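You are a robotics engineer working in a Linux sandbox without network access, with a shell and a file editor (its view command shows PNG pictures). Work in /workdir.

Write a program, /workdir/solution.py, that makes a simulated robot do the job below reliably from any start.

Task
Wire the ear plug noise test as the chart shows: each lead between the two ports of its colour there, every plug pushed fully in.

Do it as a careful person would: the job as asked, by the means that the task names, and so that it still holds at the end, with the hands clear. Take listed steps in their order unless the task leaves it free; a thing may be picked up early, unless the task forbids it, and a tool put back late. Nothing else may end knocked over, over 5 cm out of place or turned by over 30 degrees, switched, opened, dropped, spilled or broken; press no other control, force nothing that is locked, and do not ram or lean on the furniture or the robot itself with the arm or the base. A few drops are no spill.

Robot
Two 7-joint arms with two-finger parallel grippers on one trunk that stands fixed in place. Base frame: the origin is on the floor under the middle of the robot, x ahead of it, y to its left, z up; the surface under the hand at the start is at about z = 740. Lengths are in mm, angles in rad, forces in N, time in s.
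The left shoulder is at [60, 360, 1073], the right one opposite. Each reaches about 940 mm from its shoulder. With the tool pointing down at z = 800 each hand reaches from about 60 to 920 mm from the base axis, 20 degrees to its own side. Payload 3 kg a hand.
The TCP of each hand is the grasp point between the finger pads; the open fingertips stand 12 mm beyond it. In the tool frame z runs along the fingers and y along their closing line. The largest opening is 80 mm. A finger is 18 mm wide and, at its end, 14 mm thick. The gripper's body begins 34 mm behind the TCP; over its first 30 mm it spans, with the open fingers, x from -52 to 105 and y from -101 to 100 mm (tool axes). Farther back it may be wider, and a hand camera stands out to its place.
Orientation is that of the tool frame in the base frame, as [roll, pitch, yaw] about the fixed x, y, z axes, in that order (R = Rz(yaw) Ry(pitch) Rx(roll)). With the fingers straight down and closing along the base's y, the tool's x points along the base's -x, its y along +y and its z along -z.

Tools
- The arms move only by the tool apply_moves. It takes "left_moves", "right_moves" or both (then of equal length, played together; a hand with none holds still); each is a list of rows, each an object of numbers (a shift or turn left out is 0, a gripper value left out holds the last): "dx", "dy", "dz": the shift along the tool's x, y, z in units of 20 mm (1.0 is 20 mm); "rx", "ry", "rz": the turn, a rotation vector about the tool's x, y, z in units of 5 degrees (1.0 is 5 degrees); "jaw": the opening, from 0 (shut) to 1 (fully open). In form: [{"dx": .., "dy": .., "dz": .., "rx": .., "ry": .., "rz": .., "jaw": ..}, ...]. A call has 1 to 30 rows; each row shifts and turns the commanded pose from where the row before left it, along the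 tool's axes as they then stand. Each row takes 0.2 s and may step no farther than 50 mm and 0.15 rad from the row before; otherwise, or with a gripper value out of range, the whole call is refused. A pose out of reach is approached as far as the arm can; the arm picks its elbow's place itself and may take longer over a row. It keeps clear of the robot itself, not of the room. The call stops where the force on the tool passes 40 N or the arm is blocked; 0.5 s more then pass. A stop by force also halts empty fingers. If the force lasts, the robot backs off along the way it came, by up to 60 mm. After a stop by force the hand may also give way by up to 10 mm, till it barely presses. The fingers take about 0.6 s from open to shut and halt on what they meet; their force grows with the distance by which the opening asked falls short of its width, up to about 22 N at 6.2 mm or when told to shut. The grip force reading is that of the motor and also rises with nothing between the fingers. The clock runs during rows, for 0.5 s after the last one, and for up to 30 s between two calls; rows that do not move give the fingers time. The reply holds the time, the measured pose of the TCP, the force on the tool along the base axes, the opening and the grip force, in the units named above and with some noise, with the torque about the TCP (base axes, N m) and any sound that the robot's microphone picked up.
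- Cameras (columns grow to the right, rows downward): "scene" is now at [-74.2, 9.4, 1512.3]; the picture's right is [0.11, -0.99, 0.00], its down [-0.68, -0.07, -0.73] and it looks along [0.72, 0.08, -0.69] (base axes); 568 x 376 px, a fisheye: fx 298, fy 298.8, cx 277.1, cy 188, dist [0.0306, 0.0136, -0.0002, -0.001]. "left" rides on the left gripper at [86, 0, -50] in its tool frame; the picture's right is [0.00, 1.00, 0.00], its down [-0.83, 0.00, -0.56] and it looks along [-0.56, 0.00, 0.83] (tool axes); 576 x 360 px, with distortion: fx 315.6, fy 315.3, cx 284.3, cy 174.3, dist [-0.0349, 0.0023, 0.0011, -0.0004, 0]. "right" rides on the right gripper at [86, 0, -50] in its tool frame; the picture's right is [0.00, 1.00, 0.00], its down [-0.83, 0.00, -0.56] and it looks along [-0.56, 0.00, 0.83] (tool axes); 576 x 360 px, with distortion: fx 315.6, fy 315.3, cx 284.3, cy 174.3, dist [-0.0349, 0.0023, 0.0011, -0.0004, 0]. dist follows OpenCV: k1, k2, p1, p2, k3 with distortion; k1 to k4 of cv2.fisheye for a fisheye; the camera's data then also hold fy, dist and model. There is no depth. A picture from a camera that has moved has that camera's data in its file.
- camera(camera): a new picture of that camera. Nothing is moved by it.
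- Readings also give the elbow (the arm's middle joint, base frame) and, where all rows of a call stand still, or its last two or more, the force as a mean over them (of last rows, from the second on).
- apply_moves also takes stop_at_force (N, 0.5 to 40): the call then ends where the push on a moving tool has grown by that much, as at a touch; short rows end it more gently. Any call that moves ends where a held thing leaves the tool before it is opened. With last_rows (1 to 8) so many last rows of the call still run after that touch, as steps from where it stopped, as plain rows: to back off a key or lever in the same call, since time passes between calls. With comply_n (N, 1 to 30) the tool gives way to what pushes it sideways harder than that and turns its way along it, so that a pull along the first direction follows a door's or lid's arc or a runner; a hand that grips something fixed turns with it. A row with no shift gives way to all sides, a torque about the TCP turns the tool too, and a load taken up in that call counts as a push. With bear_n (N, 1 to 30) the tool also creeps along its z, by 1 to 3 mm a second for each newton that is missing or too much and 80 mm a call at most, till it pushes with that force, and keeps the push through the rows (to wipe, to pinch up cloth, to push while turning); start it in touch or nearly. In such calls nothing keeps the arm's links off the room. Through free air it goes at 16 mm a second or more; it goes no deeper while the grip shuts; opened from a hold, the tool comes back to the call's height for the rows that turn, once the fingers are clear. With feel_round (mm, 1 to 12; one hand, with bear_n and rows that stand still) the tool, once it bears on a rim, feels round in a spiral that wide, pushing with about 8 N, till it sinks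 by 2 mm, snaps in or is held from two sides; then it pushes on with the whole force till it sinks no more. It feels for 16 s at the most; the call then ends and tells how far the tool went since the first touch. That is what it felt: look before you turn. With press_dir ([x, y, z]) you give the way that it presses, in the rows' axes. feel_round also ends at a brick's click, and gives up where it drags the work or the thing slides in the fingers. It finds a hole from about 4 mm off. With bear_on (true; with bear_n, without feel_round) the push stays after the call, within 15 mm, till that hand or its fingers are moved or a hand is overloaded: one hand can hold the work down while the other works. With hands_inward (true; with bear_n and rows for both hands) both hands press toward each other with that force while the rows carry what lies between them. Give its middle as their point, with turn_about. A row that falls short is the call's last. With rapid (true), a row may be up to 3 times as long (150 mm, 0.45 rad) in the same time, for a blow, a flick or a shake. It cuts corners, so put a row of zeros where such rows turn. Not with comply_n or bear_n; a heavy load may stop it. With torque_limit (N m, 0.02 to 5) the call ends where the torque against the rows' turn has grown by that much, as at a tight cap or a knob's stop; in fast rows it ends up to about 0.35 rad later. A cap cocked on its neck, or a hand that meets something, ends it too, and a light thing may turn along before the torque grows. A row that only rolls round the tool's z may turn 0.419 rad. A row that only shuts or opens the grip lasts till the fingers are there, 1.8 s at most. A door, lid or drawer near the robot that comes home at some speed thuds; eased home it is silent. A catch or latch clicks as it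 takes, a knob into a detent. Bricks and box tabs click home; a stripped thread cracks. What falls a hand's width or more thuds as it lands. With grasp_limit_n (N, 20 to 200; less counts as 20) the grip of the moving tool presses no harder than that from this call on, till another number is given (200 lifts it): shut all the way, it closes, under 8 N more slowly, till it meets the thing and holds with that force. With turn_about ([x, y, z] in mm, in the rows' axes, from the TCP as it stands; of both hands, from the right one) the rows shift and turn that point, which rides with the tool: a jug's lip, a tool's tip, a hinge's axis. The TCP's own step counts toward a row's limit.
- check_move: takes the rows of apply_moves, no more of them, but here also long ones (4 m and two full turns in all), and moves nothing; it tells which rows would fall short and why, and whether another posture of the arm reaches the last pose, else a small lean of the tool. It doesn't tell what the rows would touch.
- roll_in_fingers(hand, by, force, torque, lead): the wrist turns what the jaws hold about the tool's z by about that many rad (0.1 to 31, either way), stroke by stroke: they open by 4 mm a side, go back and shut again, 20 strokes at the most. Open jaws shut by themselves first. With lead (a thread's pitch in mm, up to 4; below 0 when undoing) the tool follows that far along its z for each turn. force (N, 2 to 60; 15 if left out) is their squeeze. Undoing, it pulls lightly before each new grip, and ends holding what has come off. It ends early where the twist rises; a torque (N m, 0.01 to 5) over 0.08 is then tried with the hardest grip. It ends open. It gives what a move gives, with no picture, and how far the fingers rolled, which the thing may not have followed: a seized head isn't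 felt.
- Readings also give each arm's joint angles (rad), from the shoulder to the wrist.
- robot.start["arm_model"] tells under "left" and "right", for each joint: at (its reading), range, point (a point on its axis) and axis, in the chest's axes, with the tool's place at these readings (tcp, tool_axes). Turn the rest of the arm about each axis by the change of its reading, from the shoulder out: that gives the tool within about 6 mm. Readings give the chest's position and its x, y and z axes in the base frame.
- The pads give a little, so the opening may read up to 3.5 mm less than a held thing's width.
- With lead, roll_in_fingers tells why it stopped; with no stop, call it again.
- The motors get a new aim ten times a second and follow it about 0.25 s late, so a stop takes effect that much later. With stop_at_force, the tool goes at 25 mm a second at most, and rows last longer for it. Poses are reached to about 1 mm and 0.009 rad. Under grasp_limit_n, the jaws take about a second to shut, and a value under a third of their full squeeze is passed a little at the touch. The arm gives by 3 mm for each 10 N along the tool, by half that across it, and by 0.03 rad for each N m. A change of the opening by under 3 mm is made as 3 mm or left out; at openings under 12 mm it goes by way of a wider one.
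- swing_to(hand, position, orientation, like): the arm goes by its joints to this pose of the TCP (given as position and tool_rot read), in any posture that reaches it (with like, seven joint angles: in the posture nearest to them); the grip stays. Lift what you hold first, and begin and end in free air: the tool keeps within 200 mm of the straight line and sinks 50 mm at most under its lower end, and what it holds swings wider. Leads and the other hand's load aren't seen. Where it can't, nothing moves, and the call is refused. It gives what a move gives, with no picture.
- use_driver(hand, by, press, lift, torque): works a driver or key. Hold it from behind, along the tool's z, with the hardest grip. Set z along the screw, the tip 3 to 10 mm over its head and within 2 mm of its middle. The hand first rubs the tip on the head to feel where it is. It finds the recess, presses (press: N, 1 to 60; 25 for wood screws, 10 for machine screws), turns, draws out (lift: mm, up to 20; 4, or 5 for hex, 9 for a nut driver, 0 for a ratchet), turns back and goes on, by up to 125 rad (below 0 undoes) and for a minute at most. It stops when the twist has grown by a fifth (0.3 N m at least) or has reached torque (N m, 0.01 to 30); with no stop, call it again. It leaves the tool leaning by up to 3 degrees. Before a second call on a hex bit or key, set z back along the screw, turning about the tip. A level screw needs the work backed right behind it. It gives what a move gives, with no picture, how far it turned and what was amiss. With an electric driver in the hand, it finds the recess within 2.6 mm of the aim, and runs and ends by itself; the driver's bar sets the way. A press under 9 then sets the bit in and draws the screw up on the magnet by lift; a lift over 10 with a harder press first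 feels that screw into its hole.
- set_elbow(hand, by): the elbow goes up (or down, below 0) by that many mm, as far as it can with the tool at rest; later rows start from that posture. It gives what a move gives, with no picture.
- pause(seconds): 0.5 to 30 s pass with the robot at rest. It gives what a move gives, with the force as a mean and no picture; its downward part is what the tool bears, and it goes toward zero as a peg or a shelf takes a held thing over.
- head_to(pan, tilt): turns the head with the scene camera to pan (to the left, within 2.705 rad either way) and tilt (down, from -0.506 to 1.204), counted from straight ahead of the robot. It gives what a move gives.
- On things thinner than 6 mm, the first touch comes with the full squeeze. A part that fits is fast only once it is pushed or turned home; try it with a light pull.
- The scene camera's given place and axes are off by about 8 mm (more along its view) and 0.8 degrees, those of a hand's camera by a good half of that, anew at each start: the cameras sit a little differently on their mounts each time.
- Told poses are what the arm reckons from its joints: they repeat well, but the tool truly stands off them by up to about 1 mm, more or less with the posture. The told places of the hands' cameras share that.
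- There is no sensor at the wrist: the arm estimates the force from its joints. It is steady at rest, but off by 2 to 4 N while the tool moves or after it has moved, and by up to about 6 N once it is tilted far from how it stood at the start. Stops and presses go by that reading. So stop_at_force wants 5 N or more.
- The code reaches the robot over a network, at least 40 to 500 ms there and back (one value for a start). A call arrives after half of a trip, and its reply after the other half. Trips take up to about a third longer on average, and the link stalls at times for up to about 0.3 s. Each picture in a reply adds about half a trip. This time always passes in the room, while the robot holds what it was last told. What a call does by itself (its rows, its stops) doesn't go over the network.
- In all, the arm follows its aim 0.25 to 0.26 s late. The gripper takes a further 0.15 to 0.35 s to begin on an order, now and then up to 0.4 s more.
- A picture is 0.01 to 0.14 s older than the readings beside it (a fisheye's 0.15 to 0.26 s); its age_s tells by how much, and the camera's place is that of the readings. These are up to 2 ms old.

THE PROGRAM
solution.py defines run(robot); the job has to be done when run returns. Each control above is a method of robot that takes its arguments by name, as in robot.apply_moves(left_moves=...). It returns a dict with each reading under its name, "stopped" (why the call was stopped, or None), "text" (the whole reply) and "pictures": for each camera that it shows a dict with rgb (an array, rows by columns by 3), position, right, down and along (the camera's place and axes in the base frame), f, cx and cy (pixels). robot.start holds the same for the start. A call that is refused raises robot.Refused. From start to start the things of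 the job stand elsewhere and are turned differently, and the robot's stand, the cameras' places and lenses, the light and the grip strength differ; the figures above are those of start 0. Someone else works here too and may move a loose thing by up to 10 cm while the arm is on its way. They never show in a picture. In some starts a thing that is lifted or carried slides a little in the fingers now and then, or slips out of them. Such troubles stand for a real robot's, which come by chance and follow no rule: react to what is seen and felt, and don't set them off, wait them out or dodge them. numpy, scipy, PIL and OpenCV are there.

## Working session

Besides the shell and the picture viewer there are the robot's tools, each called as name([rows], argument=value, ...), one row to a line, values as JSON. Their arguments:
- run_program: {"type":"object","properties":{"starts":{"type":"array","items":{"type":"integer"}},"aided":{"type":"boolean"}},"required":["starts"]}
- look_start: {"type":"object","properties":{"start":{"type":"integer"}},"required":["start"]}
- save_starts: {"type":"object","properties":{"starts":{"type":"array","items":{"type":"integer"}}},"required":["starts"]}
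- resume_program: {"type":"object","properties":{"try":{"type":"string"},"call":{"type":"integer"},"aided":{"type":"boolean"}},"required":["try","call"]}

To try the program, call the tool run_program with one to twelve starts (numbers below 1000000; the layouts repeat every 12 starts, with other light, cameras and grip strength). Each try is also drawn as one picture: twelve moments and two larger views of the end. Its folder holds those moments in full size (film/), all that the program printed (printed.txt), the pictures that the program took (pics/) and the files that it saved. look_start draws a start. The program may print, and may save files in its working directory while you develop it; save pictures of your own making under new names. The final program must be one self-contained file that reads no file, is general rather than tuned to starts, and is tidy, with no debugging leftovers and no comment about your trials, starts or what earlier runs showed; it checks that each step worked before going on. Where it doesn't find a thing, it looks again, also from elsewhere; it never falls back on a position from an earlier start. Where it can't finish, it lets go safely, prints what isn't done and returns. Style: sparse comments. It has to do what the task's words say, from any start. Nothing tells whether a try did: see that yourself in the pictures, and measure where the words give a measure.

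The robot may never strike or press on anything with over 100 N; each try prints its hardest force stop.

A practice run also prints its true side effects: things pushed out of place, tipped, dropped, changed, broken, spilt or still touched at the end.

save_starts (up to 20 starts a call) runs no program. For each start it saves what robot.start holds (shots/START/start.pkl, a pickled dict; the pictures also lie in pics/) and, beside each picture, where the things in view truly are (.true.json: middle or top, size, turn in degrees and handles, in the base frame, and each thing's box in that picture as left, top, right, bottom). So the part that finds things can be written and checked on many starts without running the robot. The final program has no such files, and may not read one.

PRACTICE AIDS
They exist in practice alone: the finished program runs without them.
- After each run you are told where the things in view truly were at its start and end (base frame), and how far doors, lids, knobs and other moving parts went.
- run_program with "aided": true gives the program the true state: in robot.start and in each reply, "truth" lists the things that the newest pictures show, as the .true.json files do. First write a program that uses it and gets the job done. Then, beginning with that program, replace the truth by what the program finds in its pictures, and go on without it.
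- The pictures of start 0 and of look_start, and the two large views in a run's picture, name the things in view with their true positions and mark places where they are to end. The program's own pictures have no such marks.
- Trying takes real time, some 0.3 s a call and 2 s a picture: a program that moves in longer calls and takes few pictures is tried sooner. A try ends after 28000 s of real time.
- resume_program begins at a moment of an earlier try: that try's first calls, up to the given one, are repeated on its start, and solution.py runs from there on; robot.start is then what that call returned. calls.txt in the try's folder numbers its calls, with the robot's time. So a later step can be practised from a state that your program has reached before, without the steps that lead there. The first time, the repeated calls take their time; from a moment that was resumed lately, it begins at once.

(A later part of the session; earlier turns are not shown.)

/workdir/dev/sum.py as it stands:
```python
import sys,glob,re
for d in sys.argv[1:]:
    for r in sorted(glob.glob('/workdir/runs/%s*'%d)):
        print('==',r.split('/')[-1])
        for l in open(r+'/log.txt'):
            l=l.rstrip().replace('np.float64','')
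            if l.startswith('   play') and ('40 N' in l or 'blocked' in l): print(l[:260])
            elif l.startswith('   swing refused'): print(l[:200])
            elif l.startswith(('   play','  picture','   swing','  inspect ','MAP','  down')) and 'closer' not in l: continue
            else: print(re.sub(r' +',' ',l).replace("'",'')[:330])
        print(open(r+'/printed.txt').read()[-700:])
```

run_program(starts=[132,133,134,135,136,137,138,139,140,141,142,143])

```text
start 132: the program ran to its end; ended at 1152 s after 710 calls; force stops 1, the hardest at 40 N; side effects: none; picture: runs/044_start132/film.png
truly, at the start (base frame, mm): yellow lead middle [608.0, 286.0, 743.0]; yellow plug middle [785.0, 436.0, 746.0], turned -47.0 degrees; yellow plug middle [431.0, 136.0, 746.0], turned 126.0 degrees; blue lead middle [584.0, 114.0, 743.0]; blue plug middle [767.0, 268.0, 747.0], turned 130.0 degrees; blue plug middle [404.0, -45.0, 747.0], turned -49.0 degrees; red lead middle [714.0, 208.0, 743.0]; red plug middle [885.0, 376.0, 747.0], turned 134.0 degrees; red plug middle [542.0, 40.0, 747.0], turned -45.0 degrees; green lead middle [569.0, 220.0, 743.0]; green plug middle [738.0, 377.0, 746.0], turned -47.0 degrees; green plug middle [400.0, 65.0, 746.0], turned 132.0 degrees; wiring chart middle [771.0, -34.0, 934.0], turned -136.0 degrees; level meter middle [638.0, 6.0, 799.0], turned -135.0 degrees; battery pack middle [511.0, -115.0, 784.0], turned -138.0 degrees; test ear block middle [788.0, 146.0, 787.0], turned -135.0 degrees
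truly, at the end (base frame, mm): yellow lead middle [668.0, 270.0, 761.0]; yellow plug middle [843.0, 289.0, 779.0], turned -132.0 degrees; yellow plug middle [647.0, 108.0, 780.0], turned -140.0 degrees; blue lead middle [604.0, 215.0, 759.0]; blue plug middle [770.0, 206.0, 780.0], turned -135.0 degrees; blue plug middle [616.0, 65.0, 780.0], turned -135.0 degrees; red lead middle [600.0, 194.0, 760.0]; red plug middle [728.0, 163.0, 780.0], turned 45.0 degrees; red plug middle [579.0, 28.0, 780.0], turned 45.0 degrees; green lead middle [471.0, 66.0, 769.0]; green plug middle [465.0, -72.0, 780.0], turned -128.0 degrees; green plug middle [535.0, -1.0, 780.0], turned 69.0 degrees; battery pack middle [515.0, -121.0, 784.0], turned -135.0 degrees; level meter middle [639.0, 5.0, 799.0], turned -135.0 degrees; wiring chart middle [771.0, -34.0, 934.0], turned -136.0 degrees
All eight plugs are seated.

start 133: the program ran to its end; ended at 1142 s after 695 calls; force stops 2, the hardest at 40 N; side effects: none; picture: runs/044_start133/film.png
truly, at the start (base frame, mm): yellow lead middle [709.0, 293.0, 743.0]; yellow plug middle [827.0, 492.0, 746.0], turned -24.0 degrees; yellow plug middle [597.0, 91.0, 746.0], turned -31.0 degrees; blue lead middle [603.0, 169.0, 744.0]; blue plug middle [814.0, 282.0, 747.0], turned -67.0 degrees; blue plug middle [410.0, 28.0, 747.0], turned 128.0 degrees; red lead middle [702.0, 249.0, 744.0]; red plug middle [889.0, 399.0, 747.0], turned 126.0 degrees; red plug middle [537.0, 76.0, 747.0], turned -38.0 degrees; green lead middle [604.0, 272.0, 743.0]; green plug middle [721.0, 462.0, 746.0], turned 159.0 degrees; wiring chart middle [752.0, -48.0, 934.0], turned -134.0 degrees; battery pack middle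 [527.0, -82.0, 784.0], turned -139.0 degrees; level meter middle [674.0, 41.0, 799.0], turned -135.0 degrees; test ear block middle [796.0, 189.0, 787.0], turned -134.0 degrees
truly, at the end (base frame, mm): yellow lead middle [698.0, 278.0, 765.0]; yellow plug middle [872.0, 319.0, 779.0], turned -153.0 degrees; yellow plug middle [682.0, 143.0, 780.0], turned 45.0 degrees; blue lead middle [626.0, 231.0, 763.0]; blue plug middle [796.0, 232.0, 780.0], turned -135.0 degrees; blue plug middle [651.0, 100.0, 780.0], turned -133.0 degrees; red lead middle [609.0, 222.0, 765.0]; red plug middle [754.0, 189.0, 780.0], turned -143.0 degrees; red plug middle [614.0, 63.0, 780.0], turned -134.0 degrees; green lead middle [453.0, 83.0, 769.0]; green plug middle [570.0, 34.0, 780.0], turned 56.0 degrees; green plug middle [488.0, -47.0, 780.0], turned 45.0 degrees; battery pack middle [539.0, -97.0, 784.0], turned -135.0 degrees; level meter middle [674.0, 40.0, 799.0], turned -135.0 degrees; wiring chart middle [752.0, -48.0, 934.0], turned -134.0 degrees
Setback: the red plug has slipped in the fingers
Setback: the yellow plug has slipped in the fingers
All eight plugs are seated.

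start 134: the program ran to its end; ended at 958 s after 603 calls; force stops 2, the hardest at 40 N; side effects: none; picture: runs/044_start134/film.png
truly, at the start (base frame, mm): yellow lead middle [641.0, 246.0, 743.0]; yellow plug middle [818.0, 395.0, 746.0], turned -41.0 degrees; yellow plug middle [466.0, 95.0, 746.0], turned -40.0 degrees; blue lead middle [639.0, 127.0, 744.0]; blue plug middle [828.0, 273.0, 747.0], turned 130.0 degrees; blue plug middle [459.0, -28.0, 747.0], turned -47.0 degrees; red lead middle [725.0, 227.0, 743.0]; red plug middle [890.0, 401.0, 747.0], turned 137.0 degrees; red plug middle [563.0, 50.0, 747.0], turned -45.0 degrees; green lead middle [553.0, 197.0, 744.0]; green plug middle [735.0, 338.0, 746.0], turned -53.0 degrees; green plug middle [376.0, 50.0, 746.0], turned 129.0 degrees; battery pack middle [561.0, -117.0, 784.0], turned -124.0 degrees; wiring chart middle [844.0, -23.0, 934.0], turned -135.0 degrees; level meter middle [697.0, 9.0, 799.0], turned -134.0 degrees; test ear block middle [854.0, 149.0, 787.0], turned -130.0 degrees
truly, at the end (base frame, mm): yellow lead middle [731.0, 266.0, 772.0]; yellow plug middle [907.0, 284.0, 780.0], turned -137.0 degrees; yellow plug middle [713.0, 104.0, 780.0], turned 172.0 degrees; blue lead middle [670.0, 205.0, 760.0]; blue plug middle [843.0, 206.0, 780.0], turned -135.0 degrees; blue plug middle [682.0, 61.0, 780.0], turned -135.0 degrees; red lead middle [648.0, 187.0, 759.0]; red plug middle [800.0, 164.0, 780.0], turned 45.0 degrees; red plug middle [645.0, 25.0, 780.0], turned 45.0 degrees; green lead middle [469.0, -17.0, 762.0]; green plug middle [524.0, -83.0, 780.0], turned -136.0 degrees; green plug middle [601.0, -5.0, 780.0], turned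 -127.0 degrees; battery pack middle [575.0, -132.0, 784.0], turned -135.0 degrees; level meter middle [706.0, 1.0, 799.0], turned -135.0 degrees; wiring chart middle [844.0, -23.0, 934.0], turned -135.0 degrees
All eight plugs are seated.

start 135: the program ran to its end; ended at 815 s after 513 calls; force stops 0; side effects: none; picture: runs/044_start135/film.png
truly, at the start (base frame, mm): yellow lead middle [638.0, 269.0, 743.0]; yellow plug middle [800.0, 435.0, 746.0], turned -41.0 degrees; yellow plug middle [475.0, 103.0, 746.0], turned 131.0 degrees; blue lead middle [618.0, 67.0, 743.0]; blue plug middle [787.0, 237.0, 747.0], turned 135.0 degrees; blue plug middle [450.0, -104.0, 747.0], turned -44.0 degrees; red lead middle [631.0, 188.0, 743.0]; red plug middle [795.0, 363.0, 747.0], turned 135.0 degrees; red plug middle [467.0, 12.0, 747.0], turned -40.0 degrees; green lead middle [548.0, 144.0, 743.0]; green plug middle [710.0, 308.0, 746.0], turned -44.0 degrees; green plug middle [385.0, -18.0, 746.0], turned 134.0 degrees; battery pack middle [544.0, -162.0, 784.0], turned -135.0 degrees; level meter middle [664.0, -25.0, 799.0], turned -141.0 degrees; wiring chart middle [808.0, -58.0, 934.0], turned -135.0 degrees
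truly, at the end (base frame, mm): yellow lead middle [694.0, 230.0, 766.0]; yellow plug middle [867.0, 242.0, 780.0], turned -131.0 degrees; yellow plug middle [679.0, 69.0, 780.0], turned -144.0 degrees; blue lead middle [635.0, 181.0, 762.0]; blue plug middle [798.0, 163.0, 780.0], turned -135.0 degrees; blue plug middle [648.0, 26.0, 780.0], turned -135.0 degrees; red lead middle [593.0, 141.0, 759.0]; red plug middle [756.0, 120.0, 780.0], turned -135.0 degrees; red plug middle [610.0, -10.0, 780.0], turned -140.0 degrees; green lead middle [478.0, 9.0, 763.0]; green plug middle [494.0, -112.0, 779.0], turned -126.0 degrees; green plug middle [567.0, -40.0, 779.0], turned 133.0 degrees; battery pack middle [544.0, -162.0, 784.0], turned -135.0 degrees; level meter middle [671.0, -34.0, 799.0], turned -135.0 degrees; wiring chart middle [808.0, -58.0, 934.0], turned -135.0 degrees
All eight plugs are seated.

start 136: the program ran to its end; ended at 930 s after 520 calls; force stops 2, the hardest at 42 N; side effects: none; picture: runs/044_start136/film.png
truly, at the start (base frame, mm): yellow lead middle [621.0, 267.0, 743.0]; yellow plug middle [804.0, 410.0, 746.0], turned -49.0 degrees; yellow plug middle [438.0, 125.0, 746.0], turned 123.0 degrees; blue lead middle [673.0, 108.0, 743.0]; blue plug middle [842.0, 278.0, 747.0], turned 135.0 degrees; blue plug middle [506.0, -64.0, 747.0], turned -44.0 degrees; red lead middle [645.0, 158.0, 743.0]; red plug middle [817.0, 326.0, 747.0], turned 132.0 degrees; red plug middle [473.0, -9.0, 747.0], turned -42.0 degrees; green lead middle [566.0, 159.0, 743.0]; green plug middle [733.0, 316.0, 746.0], turned -46.0 degrees; green plug middle [398.0, 2.0, 746.0], turned 133.0 degrees; level meter middle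 [693.0, 16.0, 799.0], turned -141.0 degrees; battery pack middle [579.0, -127.0, 784.0], turned -135.0 degrees; wiring chart middle [883.0, 10.0, 934.0], turned -134.0 degrees
truly, at the end (base frame, mm): yellow lead middle [732.0, 266.0, 763.0]; yellow plug middle [905.0, 280.0, 780.0], turned -132.0 degrees; yellow plug middle [713.0, 104.0, 780.0], turned 147.0 degrees; blue lead middle [687.0, 229.0, 761.0]; blue plug middle [836.0, 202.0, 780.0], turned -141.0 degrees; blue plug middle [683.0, 61.0, 780.0], turned -134.0 degrees; red lead middle [631.0, 176.0, 758.0]; red plug middle [795.0, 158.0, 780.0], turned -133.0 degrees; red plug middle [646.0, 24.0, 780.0], turned -136.0 degrees; green lead middle [473.0, -25.0, 761.0]; green plug middle [529.0, -78.0, 780.0], turned -129.0 degrees; green plug middle [602.0, -5.0, 779.0], turned 124.0 degrees; battery pack middle [580.0, -127.0, 784.0], turned -135.0 degrees; level meter middle [706.0, 1.0, 799.0], turned -135.0 degrees
All eight plugs are seated.

start 137: the program ran to its end; ended at 1006 s after 625 calls; force stops 0; side effects: none; picture: runs/044_start137/film.png
truly, at the start (base frame, mm): yellow lead middle [578.0, 261.0, 743.0]; yellow plug middle [754.0, 411.0, 746.0], turned -51.0 degrees; yellow plug middle [416.0, 95.0, 746.0], turned 134.0 degrees; blue lead middle [620.0, 146.0, 743.0]; blue plug middle [792.0, 312.0, 747.0], turned 134.0 degrees; blue plug middle [448.0, -23.0, 747.0], turned -45.0 degrees; red lead middle [550.0, 137.0, 743.0]; red plug middle [715.0, 312.0, 747.0], turned 133.0 degrees; red plug middle [386.0, -37.0, 747.0], turned -20.0 degrees; green lead middle [466.0, 190.0, 743.0]; green plug middle [617.0, 363.0, 746.0], turned -41.0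 degrees; green plug middle [318.0, 14.0, 746.0], turned 140.0 degrees; battery pack middle [497.0, -120.0, 784.0], turned -130.0 degrees; level meter middle [638.0, 5.0, 799.0], turned -135.0 degrees; wiring chart middle [775.0, -24.0, 934.0], turned -135.0 degrees; test ear block middle [774.0, 152.0, 787.0], turned -139.0 degrees
truly, at the end (base frame, mm): yellow lead middle [667.0, 266.0, 762.0]; yellow plug middle [843.0, 289.0, 780.0], turned -136.0 degrees; yellow plug middle [646.0, 108.0, 780.0], turned -140.0 degrees; blue lead middle [601.0, 214.0, 756.0]; blue plug middle [765.0, 201.0, 780.0], turned -134.0 degrees; blue plug middle [616.0, 65.0, 780.0], turned -136.0 degrees; red lead middle [559.0, 177.0, 759.0]; red plug middle [723.0, 158.0, 780.0], turned -130.0 degrees; red plug middle [578.0, 28.0, 780.0], turned -136.0 degrees; green lead middle [400.0, 23.0, 765.0]; green plug middle [535.0, -1.0, 780.0], turned -136.0 degrees; green plug middle [456.0, -80.0, 778.0], turned -135.0 degrees; battery pack middle [506.0, -130.0, 784.0], turned -135.0 degrees; level meter middle [639.0, 5.0, 799.0], turned -135.0 degrees; wiring chart middle [775.0, -24.0, 934.0], turned -135.0 degrees
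Setback: the hand did not get to where it was sent
All eight plugs are seated.

start 138: the program ran to its end; ended at 1077 s after 657 calls; force stops 1, the hardest at 40 N; side effects: none; picture: runs/044_start138/film.png
truly, at the start (base frame, mm): yellow lead middle [681.0, 269.0, 743.0]; yellow plug middle [832.0, 445.0, 746.0], turned -42.0 degrees; yellow plug middle [533.0, 92.0, 746.0], turned 135.0 degrees; blue lead middle [684.0, 117.0, 743.0]; blue plug middle [850.0, 290.0, 747.0], turned 126.0 degrees; blue plug middle [518.0, -56.0, 748.0], turned -34.0 degrees; red lead middle [658.0, 167.0, 743.0]; red plug middle [834.0, 330.0, 747.0], turned 130.0 degrees; red plug middle [482.0, 4.0, 747.0], turned -36.0 degrees; green lead middle [615.0, 154.0, 747.0]; green plug middle [642.0, 99.0, 746.0], turned -55.0 degrees; green plug middle [467.0, 33.0, 746.0], turned -40.0 degrees; wiring chart middle [844.0, -23.0, 934.0], turned -135.0 degrees; battery pack middle [579.0, -126.0, 784.0], turned -135.0 degrees; level meter middle [709.0, 6.0, 799.0], turned -135.0 degrees; test ear block middle [858.0, 146.0, 787.0], turned -135.0 degrees
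truly, at the end (base frame, mm): yellow lead middle [739.0, 271.0, 763.0]; yellow plug middle [913.0, 291.0, 780.0], turned -130.0 degrees; yellow plug middle [718.0, 107.0, 780.0], turned -154.0 degrees; blue lead middle [678.0, 220.0, 761.0]; blue plug middle [841.0, 206.0, 780.0], turned 46.0 degrees; blue plug middle [686.0, 65.0, 780.0], turned 43.0 degrees; red lead middle [640.0, 185.0, 758.0]; red plug middle [798.0, 164.0, 780.0], turned 43.0 degrees; red plug middle [649.0, 29.0, 780.0], turned -136.0 degrees; green lead middle [560.0, 65.0, 773.0]; green plug middle [633.0, 35.0, 751.0], turned -54.0 degrees; green plug middle [530.0, -77.0, 780.0], turned 46.0 degrees; tone speaker middle [959.0, 245.0, 816.0], turned -135.0 degrees; test ear block middle [859.0, 145.0, 787.0], turned -135.0 degrees; wiring chart middle [844.0, -23.0, 934.0], turned -135.0 degrees; level meter middle [710.0, 5.0, 799.0], turned -135.0 degrees
Not done: no plug is seated in level meter POWER

start 139: the program ran to its end; ended at 1883 s after 1205 calls; force stops 1, the hardest at 40 N; side effects: none; picture: runs/044_start139/film.png
truly, at the start (base frame, mm): yellow lead middle [585.0, 152.0, 743.0]; yellow plug middle [754.0, 311.0, 746.0], turned -44.0 degrees; yellow plug middle [416.0, -7.0, 746.0], turned 129.0 degrees; blue lead middle [634.0, 40.0, 743.0]; blue plug middle [808.0, 206.0, 747.0], turned 133.0 degrees; blue plug middle [462.0, -127.0, 747.0], turned -46.0 degrees; red lead middle [689.0, 122.0, 743.0]; red plug middle [857.0, 293.0, 747.0], turned 134.0 degrees; red plug middle [522.0, -50.0, 747.0], turned -41.0 degrees; green lead middle [595.0, 86.0, 743.0]; green plug middle [761.0, 244.0, 746.0], turned -46.0 degrees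; green plug middle [427.0, -71.0, 746.0], turned 133.0 degrees; wiring chart middle [844.0, -94.0, 934.0], turned -135.0 degrees; level meter middle [709.0, -65.0, 799.0], turned -135.0 degrees; battery pack middle [559.0, -191.0, 784.0], turned -144.0 degrees; test ear block middle [842.0, 88.0, 787.0], turned -128.0 degrees
truly, at the end (base frame, mm): yellow lead middle [688.0, 203.0, 752.0]; yellow plug middle [851.0, 281.0, 746.0], turned -115.0 degrees; yellow plug middle [717.0, 37.0, 780.0], turned -136.0 degrees; blue lead middle [676.0, 150.0, 764.0]; blue plug middle [840.0, 133.0, 780.0], turned -135.0 degrees; blue plug middle [686.0, -6.0, 780.0], turned -134.0 degrees; red lead middle [632.0, 108.0, 759.0]; red plug middle [797.0, 91.0, 780.0], turned -134.0 degrees; red plug middle [649.0, -43.0, 780.0], turned 47.0 degrees; green lead middle [470.0, -50.0, 770.0]; green plug middle [523.0, -154.0, 780.0], turned -131.0 degrees; green plug middle [605.0, -72.0, 780.0], turned 146.0 degrees; tone speaker middle [959.0, 176.0, 816.0], turned -134.0 degrees; test ear block middle [858.0, 73.0, 787.0], turned -135.0 degrees; wiring chart middle [844.0, -94.0, 934.0], turned -135.0 degrees; level meter middle [710.0, -66.0, 799.0], turned -135.0 degrees
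Setback: the hand did not get to where it was sent
Setback: the hand did not get to where it was sent
Setback: the hand did not get to where it was sent
Setback: the hand did not get to where it was sent
Setback: the hand did not get to where it was sent
Setback: the hand did not get to where it was sent
Setback: the hand did not get to where it was sent
Setback: the hand did not get to where it was sent
Setback: the hand did not get to where it was sent
Setback: the yellow lead is not in the fingers
Setback: the hand did not get to where it was sent
Setback: the hand did not get to where it was sent
Setback: the hand did not get to where it was sent
Not done: no plug is seated in speaker INPUT

start 140: the program ran to its end; ended at 1177 s after 577 calls; force stops 0; side effects: none; picture: runs/044_start140/film.png
truly, at the start (base frame, mm): yellow lead middle [622.0, 189.0, 743.0]; yellow plug middle [782.0, 357.0, 746.0], turned -41.0 degrees; yellow plug middle [462.0, 21.0, 746.0], turned 132.0 degrees; blue lead middle [645.0, 61.0, 743.0]; blue plug middle [822.0, 223.0, 747.0], turned 132.0 degrees; blue plug middle [470.0, -103.0, 747.0], turned -47.0 degrees; red lead middle [746.0, 122.0, 743.0]; red plug middle [905.0, 302.0, 747.0], turned 137.0 degrees; red plug middle [588.0, -59.0, 747.0], turned -38.0 degrees; green lead middle [666.0, 171.0, 743.0]; green plug middle [828.0, 334.0, 746.0], turned -44.0 degrees; green plug middle [504.0, 9.0, 746.0], turned 134.0 degrees; battery pack middle [568.0, -201.0, 784.0], turned -143.0 degrees; level meter middle [709.0, -65.0, 799.0], turned -135.0 degrees; wiring chart middle [844.0, -94.0, 934.0], turned -135.0 degrees
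truly, at the end (base frame, mm): yellow lead middle [732.0, 197.0, 759.0]; yellow plug middle [903.0, 209.0, 779.0], turned -130.0 degrees; yellow plug middle [718.0, 36.0, 780.0], turned -136.0 degrees; blue lead middle [671.0, 146.0, 758.0]; blue plug middle [833.0, 126.0, 780.0], turned 44.0 degrees; blue plug middle [686.0, -6.0, 780.0], turned -139.0 degrees; red lead middle [623.0, 97.0, 761.0]; red plug middle [790.0, 84.0, 780.0], turned -135.0 degrees; red plug middle [649.0, -43.0, 780.0], turned -136.0 degrees; green lead middle [516.0, -25.0, 759.0]; green plug middle [520.0, -156.0, 780.0], turned -134.0 degrees; green plug middle [605.0, -72.0, 779.0], turned 74.0 degrees; battery pack middle [571.0, -206.0, 784.0], turned -135.0 degrees; level meter middle [710.0, -66.0, 799.0], turned -135.0 degrees; wiring chart middle [844.0, -94.0, 934.0], turned -135.0 degrees
All eight plugs are seated.

start 141: the program ran to its end; ended at 949 s after 502 calls; force stops 0; side effects: none; picture: runs/044_start141/film.png
truly, at the start (base frame, mm): yellow lead middle [492.0, 218.0, 743.0]; yellow plug middle [656.0, 381.0, 746.0], turned -42.0 degrees; blue lead middle [583.0, 110.0, 743.0]; blue plug middle [765.0, 266.0, 747.0], turned 130.0 degrees; blue plug middle [403.0, -49.0, 747.0], turned -48.0 degrees; red lead middle [544.0, 129.0, 743.0]; red plug middle [722.0, 290.0, 747.0], turned 130.0 degrees; red plug middle [366.0, -31.0, 747.0], turned -45.0 degrees; green lead middle [597.0, 246.0, 743.0]; green plug middle [752.0, 416.0, 746.0], turned -42.0 degrees; green plug middle [442.0, 77.0, 746.0], turned 137.0 degrees; wiring chart middle [755.0, -35.0, 934.0], turned -135.0 degrees; level meter middle [620.0, 20.0,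 799.0], turned -138.0 degrees; battery pack middle [490.0, -106.0, 784.0], turned -135.0 degrees; test ear block middle [788.0, 146.0, 787.0], turned -135.0 degrees
truly, at the end (base frame, mm): yellow lead middle [666.0, 266.0, 759.0]; yellow plug middle [844.0, 290.0, 780.0], turned -132.0 degrees; yellow plug middle [643.0, 104.0, 780.0], turned -142.0 degrees; blue lead middle [623.0, 228.0, 764.0]; blue plug middle [771.0, 205.0, 780.0], turned -136.0 degrees; blue plug middle [612.0, 61.0, 780.0], turned -134.0 degrees; red lead middle [564.0, 179.0, 759.0]; red plug middle [728.0, 163.0, 780.0], turned 45.0 degrees; red plug middle [574.0, 25.0, 780.0], turned 45.0 degrees; green lead middle [401.0, 14.0, 767.0]; green plug middle [456.0, -80.0, 780.0], turned -131.0 degrees; green plug middle [531.0, -6.0, 780.0], turned -140.0 degrees; battery pack middle [507.0, -130.0, 784.0], turned -135.0 degrees; level meter middle [635.0, 1.0, 799.0], turned -135.0 degrees; wiring chart middle [755.0, -35.0, 934.0], turned -135.0 degrees
All eight plugs are seated.

start 142: the program ran to its end; ended at 1051 s after 576 calls; force stops 5, the hardest at 43 N; side effects: none; picture: runs/044_start142/film.png
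truly, at the start (base frame, mm): yellow lead middle [678.0, 252.0, 743.0]; yellow plug middle [871.0, 381.0, 746.0], turned -55.0 degrees; yellow plug middle [485.0, 123.0, 746.0], turned 119.0 degrees; blue lead middle [655.0, 104.0, 743.0]; blue plug middle [812.0, 285.0, 747.0], turned 139.0 degrees; blue plug middle [499.0, -79.0, 747.0], turned -40.0 degrees; red lead middle [599.0, 118.0, 743.0]; red plug middle [772.0, 284.0, 747.0], turned 129.0 degrees; red plug middle [438.0, -60.0, 747.0], turned -42.0 degrees; green lead middle [543.0, 180.0, 743.0]; green plug middle [720.0, 327.0, 746.0], turned -50.0 degrees; green plug middle [365.0, 35.0, 746.0], turned 129.0 degrees; battery pack middle [548.0, -151.0, 784.0], turned -135.0 degrees; level meter middle [665.0, -8.0, 799.0], turned -130.0 degrees; wiring chart middle [808.0, -59.0, 934.0], turned -135.0 degrees
truly, at the end (base frame, mm): yellow lead middle [713.0, 234.0, 763.0]; yellow plug middle [892.0, 267.0, 780.0], turned -134.0 degrees; yellow plug middle [689.0, 79.0, 780.0], turned 50.0 degrees; blue lead middle [654.0, 195.0, 755.0]; blue plug middle [811.0, 176.0, 780.0], turned 45.0 degrees; blue plug middle [659.0, 37.0, 780.0], turned 45.0 degrees; red lead middle [603.0, 150.0, 758.0]; red plug middle [769.0, 133.0, 780.0], turned -135.0 degrees; red plug middle [621.0, 0.0, 780.0], turned -135.0 degrees; green lead middle [445.0, -38.0, 761.0]; green plug middle [502.0, -106.0, 780.0], turned -134.0 degrees; green plug middle [577.0, -29.0, 779.0], turned 76.0 degrees; battery pack middle [552.0, -155.0, 784.0], turned -135.0 degrees; level meter middle [682.0, -23.0, 799.0], turned -135.0 degrees; wiring chart middle [808.0, -59.0, 934.0], turned -135.0 degrees
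All eight plugs are seated.

start 143: the program ran to its end; ended at 1260 s after 636 calls; force stops 6, the hardest at 42 N; side effects: none; picture: runs/044_start143/film.png
truly, at the start (base frame, mm): yellow lead middle [684.0, 219.0, 743.0]; yellow plug middle [861.0, 370.0, 746.0], turned -46.0 degrees; yellow plug middle [508.0, 68.0, 746.0], turned 125.0 degrees; blue lead middle [639.0, 38.0, 743.0]; blue plug middle [839.0, 170.0, 747.0], turned -60.0 degrees; blue plug middle [453.0, -113.0, 747.0], turned 132.0 degrees; red lead middle [727.0, 147.0, 743.0]; red plug middle [913.0, 299.0, 747.0], turned 125.0 degrees; red plug middle [542.0, -6.0, 747.0], turned -34.0 degrees; green lead middle [581.0, 96.0, 743.0]; green plug middle [755.0, 246.0, 746.0], turned -49.0 degrees; green plug middle [407.0, -53.0, 746.0], turned 130.0 degrees; wiring chart middle [854.0, -87.0, 934.0], turned -135.0 degrees; battery pack middle [558.0, -183.0, 784.0], turned -133.0 degrees; level meter middle [697.0, -52.0, 799.0], turned -129.0 degrees
truly, at the end (base frame, mm): yellow lead middle [740.0, 201.0, 760.0]; yellow plug middle [914.0, 218.0, 780.0], turned -135.0 degrees; yellow plug middle [718.0, 38.0, 780.0], turned -137.0 degrees; blue lead middle [668.0, 110.0, 763.0]; blue plug middle [835.0, 130.0, 780.0], turned -138.0 degrees; blue plug middle [687.0, -5.0, 780.0], turned 43.0 degrees; red lead middle [633.0, 108.0, 759.0]; red plug middle [793.0, 87.0, 780.0], turned 45.0 degrees; red plug middle [651.0, -42.0, 780.0], turned 46.0 degrees; green lead middle [500.0, -19.0, 769.0]; green plug middle [524.0, -153.0, 779.0], turned -132.0 degrees; green plug middle [606.0, -71.0, 780.0], turned -179.0 degrees; battery pack middle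 [575.0, -203.0, 784.0], turned -135.0 degrees; level meter middle [711.0, -65.0, 799.0], turned -135.0 degrees; wiring chart middle [854.0, -87.0, 934.0], turned -135.0 degrees
Setback: the hand did not get to where it was sent
All eight plugs are seated.
```

```bash
cd /workdir; cp solution.py old/solution_044.py; cp -r src old/src_044; for s in $(seq 132 143); do echo -n "$s: $(grep -c 'pushed.*snap' runs/044_start$s/log.txt)/$(grep -c SHED runs/044_start$s/log.txt) "; done; echo; python3 dev/sum.py 044_start138 | grep -v "ring off\|push back\|shut in\|inspect\|^ push \[\|held\|poke\|again" | cut -c1-200 | sed -n '11,200p'
```

```text
132: 8/0 133: 8/0 134: 8/0 135: 8/0 136: 8/0 137: 8/0 138: 7/0 139: 7/0 140: 8/0 141: 8/0 142: 8/0 143: 8/0 
 test ears [821.3 180.7 780.3] -45.1
 speaker [921.2 280.1 779.9] -45.4
limits (array([-328., 35.]), array([450., 238.]))
options [(r, 224, 98, 42, 1, 0), (r, -235, 103, -137, 1, 0), (y, 311, 183, 46, 1, 0), (y, -145, 132, -134, 1, 0), (g, -63, 62, -144, 0, 0), (g, -235, 134, -131, 0, 0), (b, -250, 36, -133, 1, 0), (b, 2
 lay blue at (200, 139, 56)
 pinch 140.0 55.0 deg 293 tilt 24 open 80 over 44 fwd False cost 5.5
   play 1 {} [792.9 232.7 753.9] F [-0.5  0.5  0.9] op 2.4 q [-0.1  1.   0.3  1.4  0.3  0.5 -1.4]  stopped in row 1 (left hand): the force on the tool passed its limit at 40 N (the readings are from a
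options [(r, 220, 126, 59, 2, 0), (r, -235, 103, -136, 2, 0), (y, 310, 182, 46, 1, 0), (y, -145, 132, -134, 1, 0), (g, -235, 136, -129, 1, 0), (g, -63, 35, -131, 1, 0), (b, -222, 23, -109, 0, 0), (b, 
 lay blue at (-120, 62, -74)
 pinch -163.0 51.0 deg -66 tilt 24 open 39 over 40 fwd True cost 3.1
options [(r, 221, 126, 59, 2, 0), (r, -234, 103, -138, 2, 0), (y, 311, 182, 46, 2, 0), (y, -144, 132, -134, 2, 0), (g, -235, 136, -130, 1, 0), (g, -62, 35, -134, 1, 0), (b, 183, 157, 14, 0, 0), (b, -1
 grip blue -109.0 75.0 -51 skew 0 tilt 31 behind 27 -> level meter LEFT back 0
 pushed level meter LEFT snap slid 0.4 short 0.0 F [-2.8 0.2 -0.2]
options [(r, 221, 126, 57, 2, 0), (r, -235, 103, -137, 2, 0), (y, 311, 182, 46, 2, 0), (y, -144, 132, -133, 2, 0), (g, -235, 136, -129, 1, 0), (g, -63, 35, -131, 1, 0), (b, 186, 157, 16, 0, 0)]
 lay blue at (181, 73, -23) regrip
 pinch 182.0 159.0 deg 15 tilt 0 open 22 over -20 fwd True cost 0.3
 regrip: off [ 0.2 0.3 -0.7]
 grip blue 176.0 84.0 -23 skew -38 tilt 31 behind 27 -> test ears LEFT back 0
 rock
 pushed test ears LEFT snap slid 0.9 short 0.0 F [-2.7 1.1 -2.9]
options [(r, 221, 126, 57, 1, 0), (r, -235, 104, -136, 1, 0), (y, 310, 183, 46, 1, 0), (y, -144, 132, -134, 1, 0), (g, -235, 137, -129, 0, 0), (g, -63, 35, -132, 0, 0)]
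 lay red at (-214, 184, -138)
 pinch -192.0 103.0 deg 18 tilt 24 open 25 over 16 fwd False cost 2.3
options [(r, -225, 209, -153, 1, 0), (r, 215, 119, 53, 1, 0), (y, 310, 182, 46, 1, 0), (y, -144, 132, -133, 1, 0), (g, -231, 179, -124, 1, 0), (g, -62, 22, -113, 1, 0)]
 grip red 205.0 118.0 52 skew 0 tilt 31 behind 27 -> test ears RIGHT back 0
 pushed test ears RIGHT snap slid -0.1 short 0.0 F [-2.1 1.7 -0.8]
options [(r, -225, 213, -168, 0, 0), (y, 310, 182, 45, 2, 0), (y, -144, 132, -131, 2, 0), (g, -232, 179, -122, 1, 0), (g, -58, 24, -93, 1, 0)]
 lay red at (-237, 130, -108) regrip
 pinch -228.0 217.0 deg -168 tilt 0 open 22 over -29 fwd True cost -0.5
 regrip: off [-0.9 -1.7 -0.2]
 grip red -226.0 136.0 -108 skew 60 tilt 31 behind 27 -> level meter RIGHT back 0
 pushed level meter RIGHT snap slid 1.7 short 0.0 F [-3.3 1.2 -0.1]
options [(y, 310, 182, 46, 1, 0), (y, -144, 133, -124, 1, 0), (g, -235, 185, -114, 0, 0), (g, -54, 19, -86, 0, 0)]
 lay green at (20, 60, -47)
 pinch -20.0 54.0 deg -65 tilt 24 open 25 over 24 fwd True cost 2.9
options [(y, 310, 182, 46, 0, 0), (y, -145, 133, -124, 0, 0), (g, -243, 189, -102, 0, 0), (g, 28, 47, -88, 0, 0)]
 lay yellow at (-117, 184, -119)
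 pinch -144.0 135.0 deg -140 tilt 0 open 24 over -23 fwd True cost 3.2
options [(y, 312, 182, 65, 1, 0), (y, -122, 188, -125, 1, 0), (g, -243, 189, -103, 0, 0), (g, 31, 48, -87, 0, 0)]
 lay green at (52, 84, -35) regrip
 pinch 34.0 52.0 deg -55 tilt 24 open 32 over -20 fwd True cost 1.1
 regrip: off [ 0.6 -1.1 -0.6]
 grip green 50.0 96.0 -35 skew 50 tilt 31 behind 27 -> level meter POWER back 0
 pushed level meter POWER slid 3.5 short 0.0 F [-3.6 -1.6 5.4]
options [(y, -123, 188, -127, 1, 0), (y, 312, 182, 66, 1, 0), (g, -251, 185, -121, 0, 0), (g, -131, 43, -41, 0, 0)]
 grip green -241.0 189.0 -121 skew 0 tilt 31 behind 27 -> battery pack POWER back 0
 pushed battery pack POWER snap slid 2.1 short 0.0 F [-1.9 1.4 -1.8]
options [(y, 313, 182, 66, 0, 0), (y, -122, 188, -127, 0, 0), (g, -114, 4, -51, 0, 0)]
 grip yellow -112.0 191.0 -126 skew 0 tilt 31 behind 27 -> level meter TONE back 0
 pushed level meter TONE snap slid 2.1 short 0.0 F [-0.6 0.1 -1.4]
options [(y, 319, 178, 24, 0, 0), (g, -112, 4, -43, 0, 0)]
 grip yellow 310.0 181.0 24 skew 0 tilt 31 behind 27 -> speaker INPUT back 0
 pushed speaker INPUT snap slid -2.0 short 0.0 F [-3. 0.4 -0.5]
options [(g, -113, 4, -44, 0, 0)]
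options [(g, -116, 29, 149, 0, 0)]
options [(g, -111, 21, -36, 0, 0)]
Not done: no plug is seated in level meter POWER
```

```bash
cd /workdir; python3 dev/sum.py 044_start139 | grep -v "ring off\|push back\|shut in\|inspect\|^ push \[\|held\|poke\|again" | cut -c1-160 | tail -95 | head -82
```

```text
 grip red 232.0 107.0 38 skew 0 tilt 31 behind 27 -> test ears RIGHT back 0
 pushed test ears RIGHT snap slid -1.3 short 0.0 F [-3.4 0.4 1.2]
options [(y, 212, 187, 44, 0, 0), (y, -247, 194, -137, 0, 0), (g, -287, 139, -136, 0, 0), (g, 173, 133, 43, 0, 0)]
 grip green -274.0 141.0 -137 skew 0 tilt 31 behind 27 -> level meter POWER back 0
 pushed level meter POWER snap slid 0.3 short 0.0 F [-2. -0.1 0.8]
options [(y, 212, 187, 44, 0, 0), (y, -246, 195, -136, 0, 0), (g, 171, 132, 37, 0, 0)]
 grip green 161.0 132.0 36 skew 0 tilt 31 behind 27 -> battery pack POWER back 0
 pushed battery pack POWER snap slid -3.0 short 0.0 F [-4.4 0.4 1.8]
options [(y, 212, 187, 42, 0, 0), (y, -246, 196, -129, 0, 0)]
 lay yellow at (-130, 174, -82) regrip
 pinch -243.0 197.0 deg -129 tilt 0 open 19 over -20 fwd True cost 1.3
 regrip: off [ 0. -0.3 0.5]
 grip yellow -123.0 184.0 -82 skew 47 tilt 31 behind 27 -> level meter TONE back 0
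 pushed level meter TONE snap slid -0.6 short 0.0 F [-7.4 -0.8 1.3]
options [(y, 238, 183, 4, 0, 0)]
 grip yellow 230.0 189.0 2 skew 0 tilt 31 behind 27 -> speaker INPUT back 0
 trouble with plug in hand: the hand did not get to where it was sent
SETBACK the hand did not get to where it was sent
options [(y, 252, 166, -2, 0, 0)]
 grip yellow 244.0 173.0 -2 skew 0 tilt 31 behind 27 -> speaker INPUT back 0
 trouble with plug in hand: the hand did not get to where it was sent
SETBACK the hand did not get to where it was sent
options [(y, 262, 148, -6, 0, 0)]
 grip yellow 255.0 157.0 -5 skew 0 tilt 31 behind 27 -> speaker INPUT back 0
 trouble with plug in hand: the hand did not get to where it was sent
SETBACK the hand did not get to where it was sent
options [(y, 274, 132, -6, 0, 0)]
 grip yellow 267.0 139.0 -6 skew 0 tilt 31 behind 27 -> speaker INPUT back 0
 trouble with plug in hand: the hand did not get to where it was sent
SETBACK the hand did not get to where it was sent
options [(y, 279, 116, -10, 0, 0)]
 grip yellow 272.0 126.0 -9 skew 0 tilt 31 behind 27 -> speaker INPUT back 0
 trouble with plug in hand: the hand did not get to where it was sent
SETBACK the hand did not get to where it was sent
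options [(y, 281, 117, -9, 0, 0)]
 lay yellow at (301, 154, 12) regrip
 pinch 282.0 115.0 deg -9 tilt 24 open 19 over -26 fwd True cost -0.7
 regrip: off [ 0.6 -0.7 0.6]
 grip yellow 291.0 160.0 12 skew 21 tilt 31 behind 27 -> speaker INPUT back 0
 rock
 rock
 pushed speaker INPUT slid 4.6 short 0.0 F [-1.5 0.7 3.5]
options [(y, 245, 72, -52, 0, 0)]
 grip yellow 247.0 84.0 -52 skew 0 tilt 31 behind 27 -> speaker INPUT back 0
 trouble with plug in hand: the hand did not get to where it was sent
SETBACK the hand did not get to where it was sent
options [(y, 260, 99, -28, 0, 0)]
 grip yellow 255.0 110.0 -27 skew 0 tilt 31 behind 27 -> speaker INPUT back 0
 trouble with plug in hand: the hand did not get to where it was sent
SETBACK the hand did not get to where it was sent
options [(y, 266, 99, -24, 0, 0)]
 grip yellow 261.0 110.0 -24 skew 0 tilt 31 behind 27 -> speaker INPUT back 0
 trouble with plug in hand: the hand did not get to where it was sent
SETBACK the hand did not get to where it was sent
SETBACK the hand did not get to where it was sent
options [(y, 296, 51, -45, 0, 0)]
 grip yellow 296.0 64.0 -44 skew 0 tilt 31 behind 27 -> speaker INPUT back 0
 rock
 rock
 pushed speaker INPUT slid -3.3 short 0.0 F [-0.5 -0.7 1.4]
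 new grip 3.3
SETBACK the yellow lead is not in the fingers
options [(y, 243, 106, -51, 0, 0)]
 grip yellow 244.0 119.0 -50 skew 0 tilt 31 behind 27 -> speaker INPUT back 0
 trouble with plug in hand: the hand did not get to where it was sent
SETBACK the hand did not get to where it was sent
options [(y, 257, 100, -25, 0, 0)]
 lay yellow at (295, 153, 11) regrip
 pinch 259.0 94.0 deg -26 tilt 24 open 19 over -32 fwd True cost -0.4
 regrip: off [0.9 0.1 0.5]
 grip yellow 285.0 160.0 11 skew 36 tilt 31 behind 27 -> speaker INPUT back 0
 trouble with plug in hand: the hand did not get to where it was sent
SETBACK the hand did not get to where it was sent
options [(y, 266, 102, -27, 0, 0)]
 lay yellow at (295, 153, 11) regrip
 pinch 268.0 97.0 deg -25 tilt 24 open 19 over -29 fwd True cost 1.0
 regrip: off [ 0.5 -0.2 0.5]
 grip yellow 285.0 160.0 11 skew 36 tilt 31 behind 27 -> speaker INPUT back 0
 trouble with plug in hand: the hand did not get to where it was sent
SETBACK the hand did not get to where it was sent
ack: the hand did not get to where it was sent
Setback: the hand did not get to where it was sent
```

```bash
cd /workdir; ls; wc -l src/*.py; ls runs | tail -15
```

```text
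dev
log.txt
old
pics
runs
shots
solution.py
src
start0
   157 src/a_geom.py
    48 src/b_sock.py
   100 src/c_row.py
    93 src/d_bench.py
   292 src/e_map.py
    18 src/f_chart.py
   205 src/g_hand.py
   232 src/h_plan.py
   738 src/i_job.py
  1883 total
041_start131
042_start114
043_start114
044_start132
044_start133
044_start134
044_start135
044_start136
044_start137
044_start138
044_start139
044_start140
044_start141
044_start142
044_start143
```

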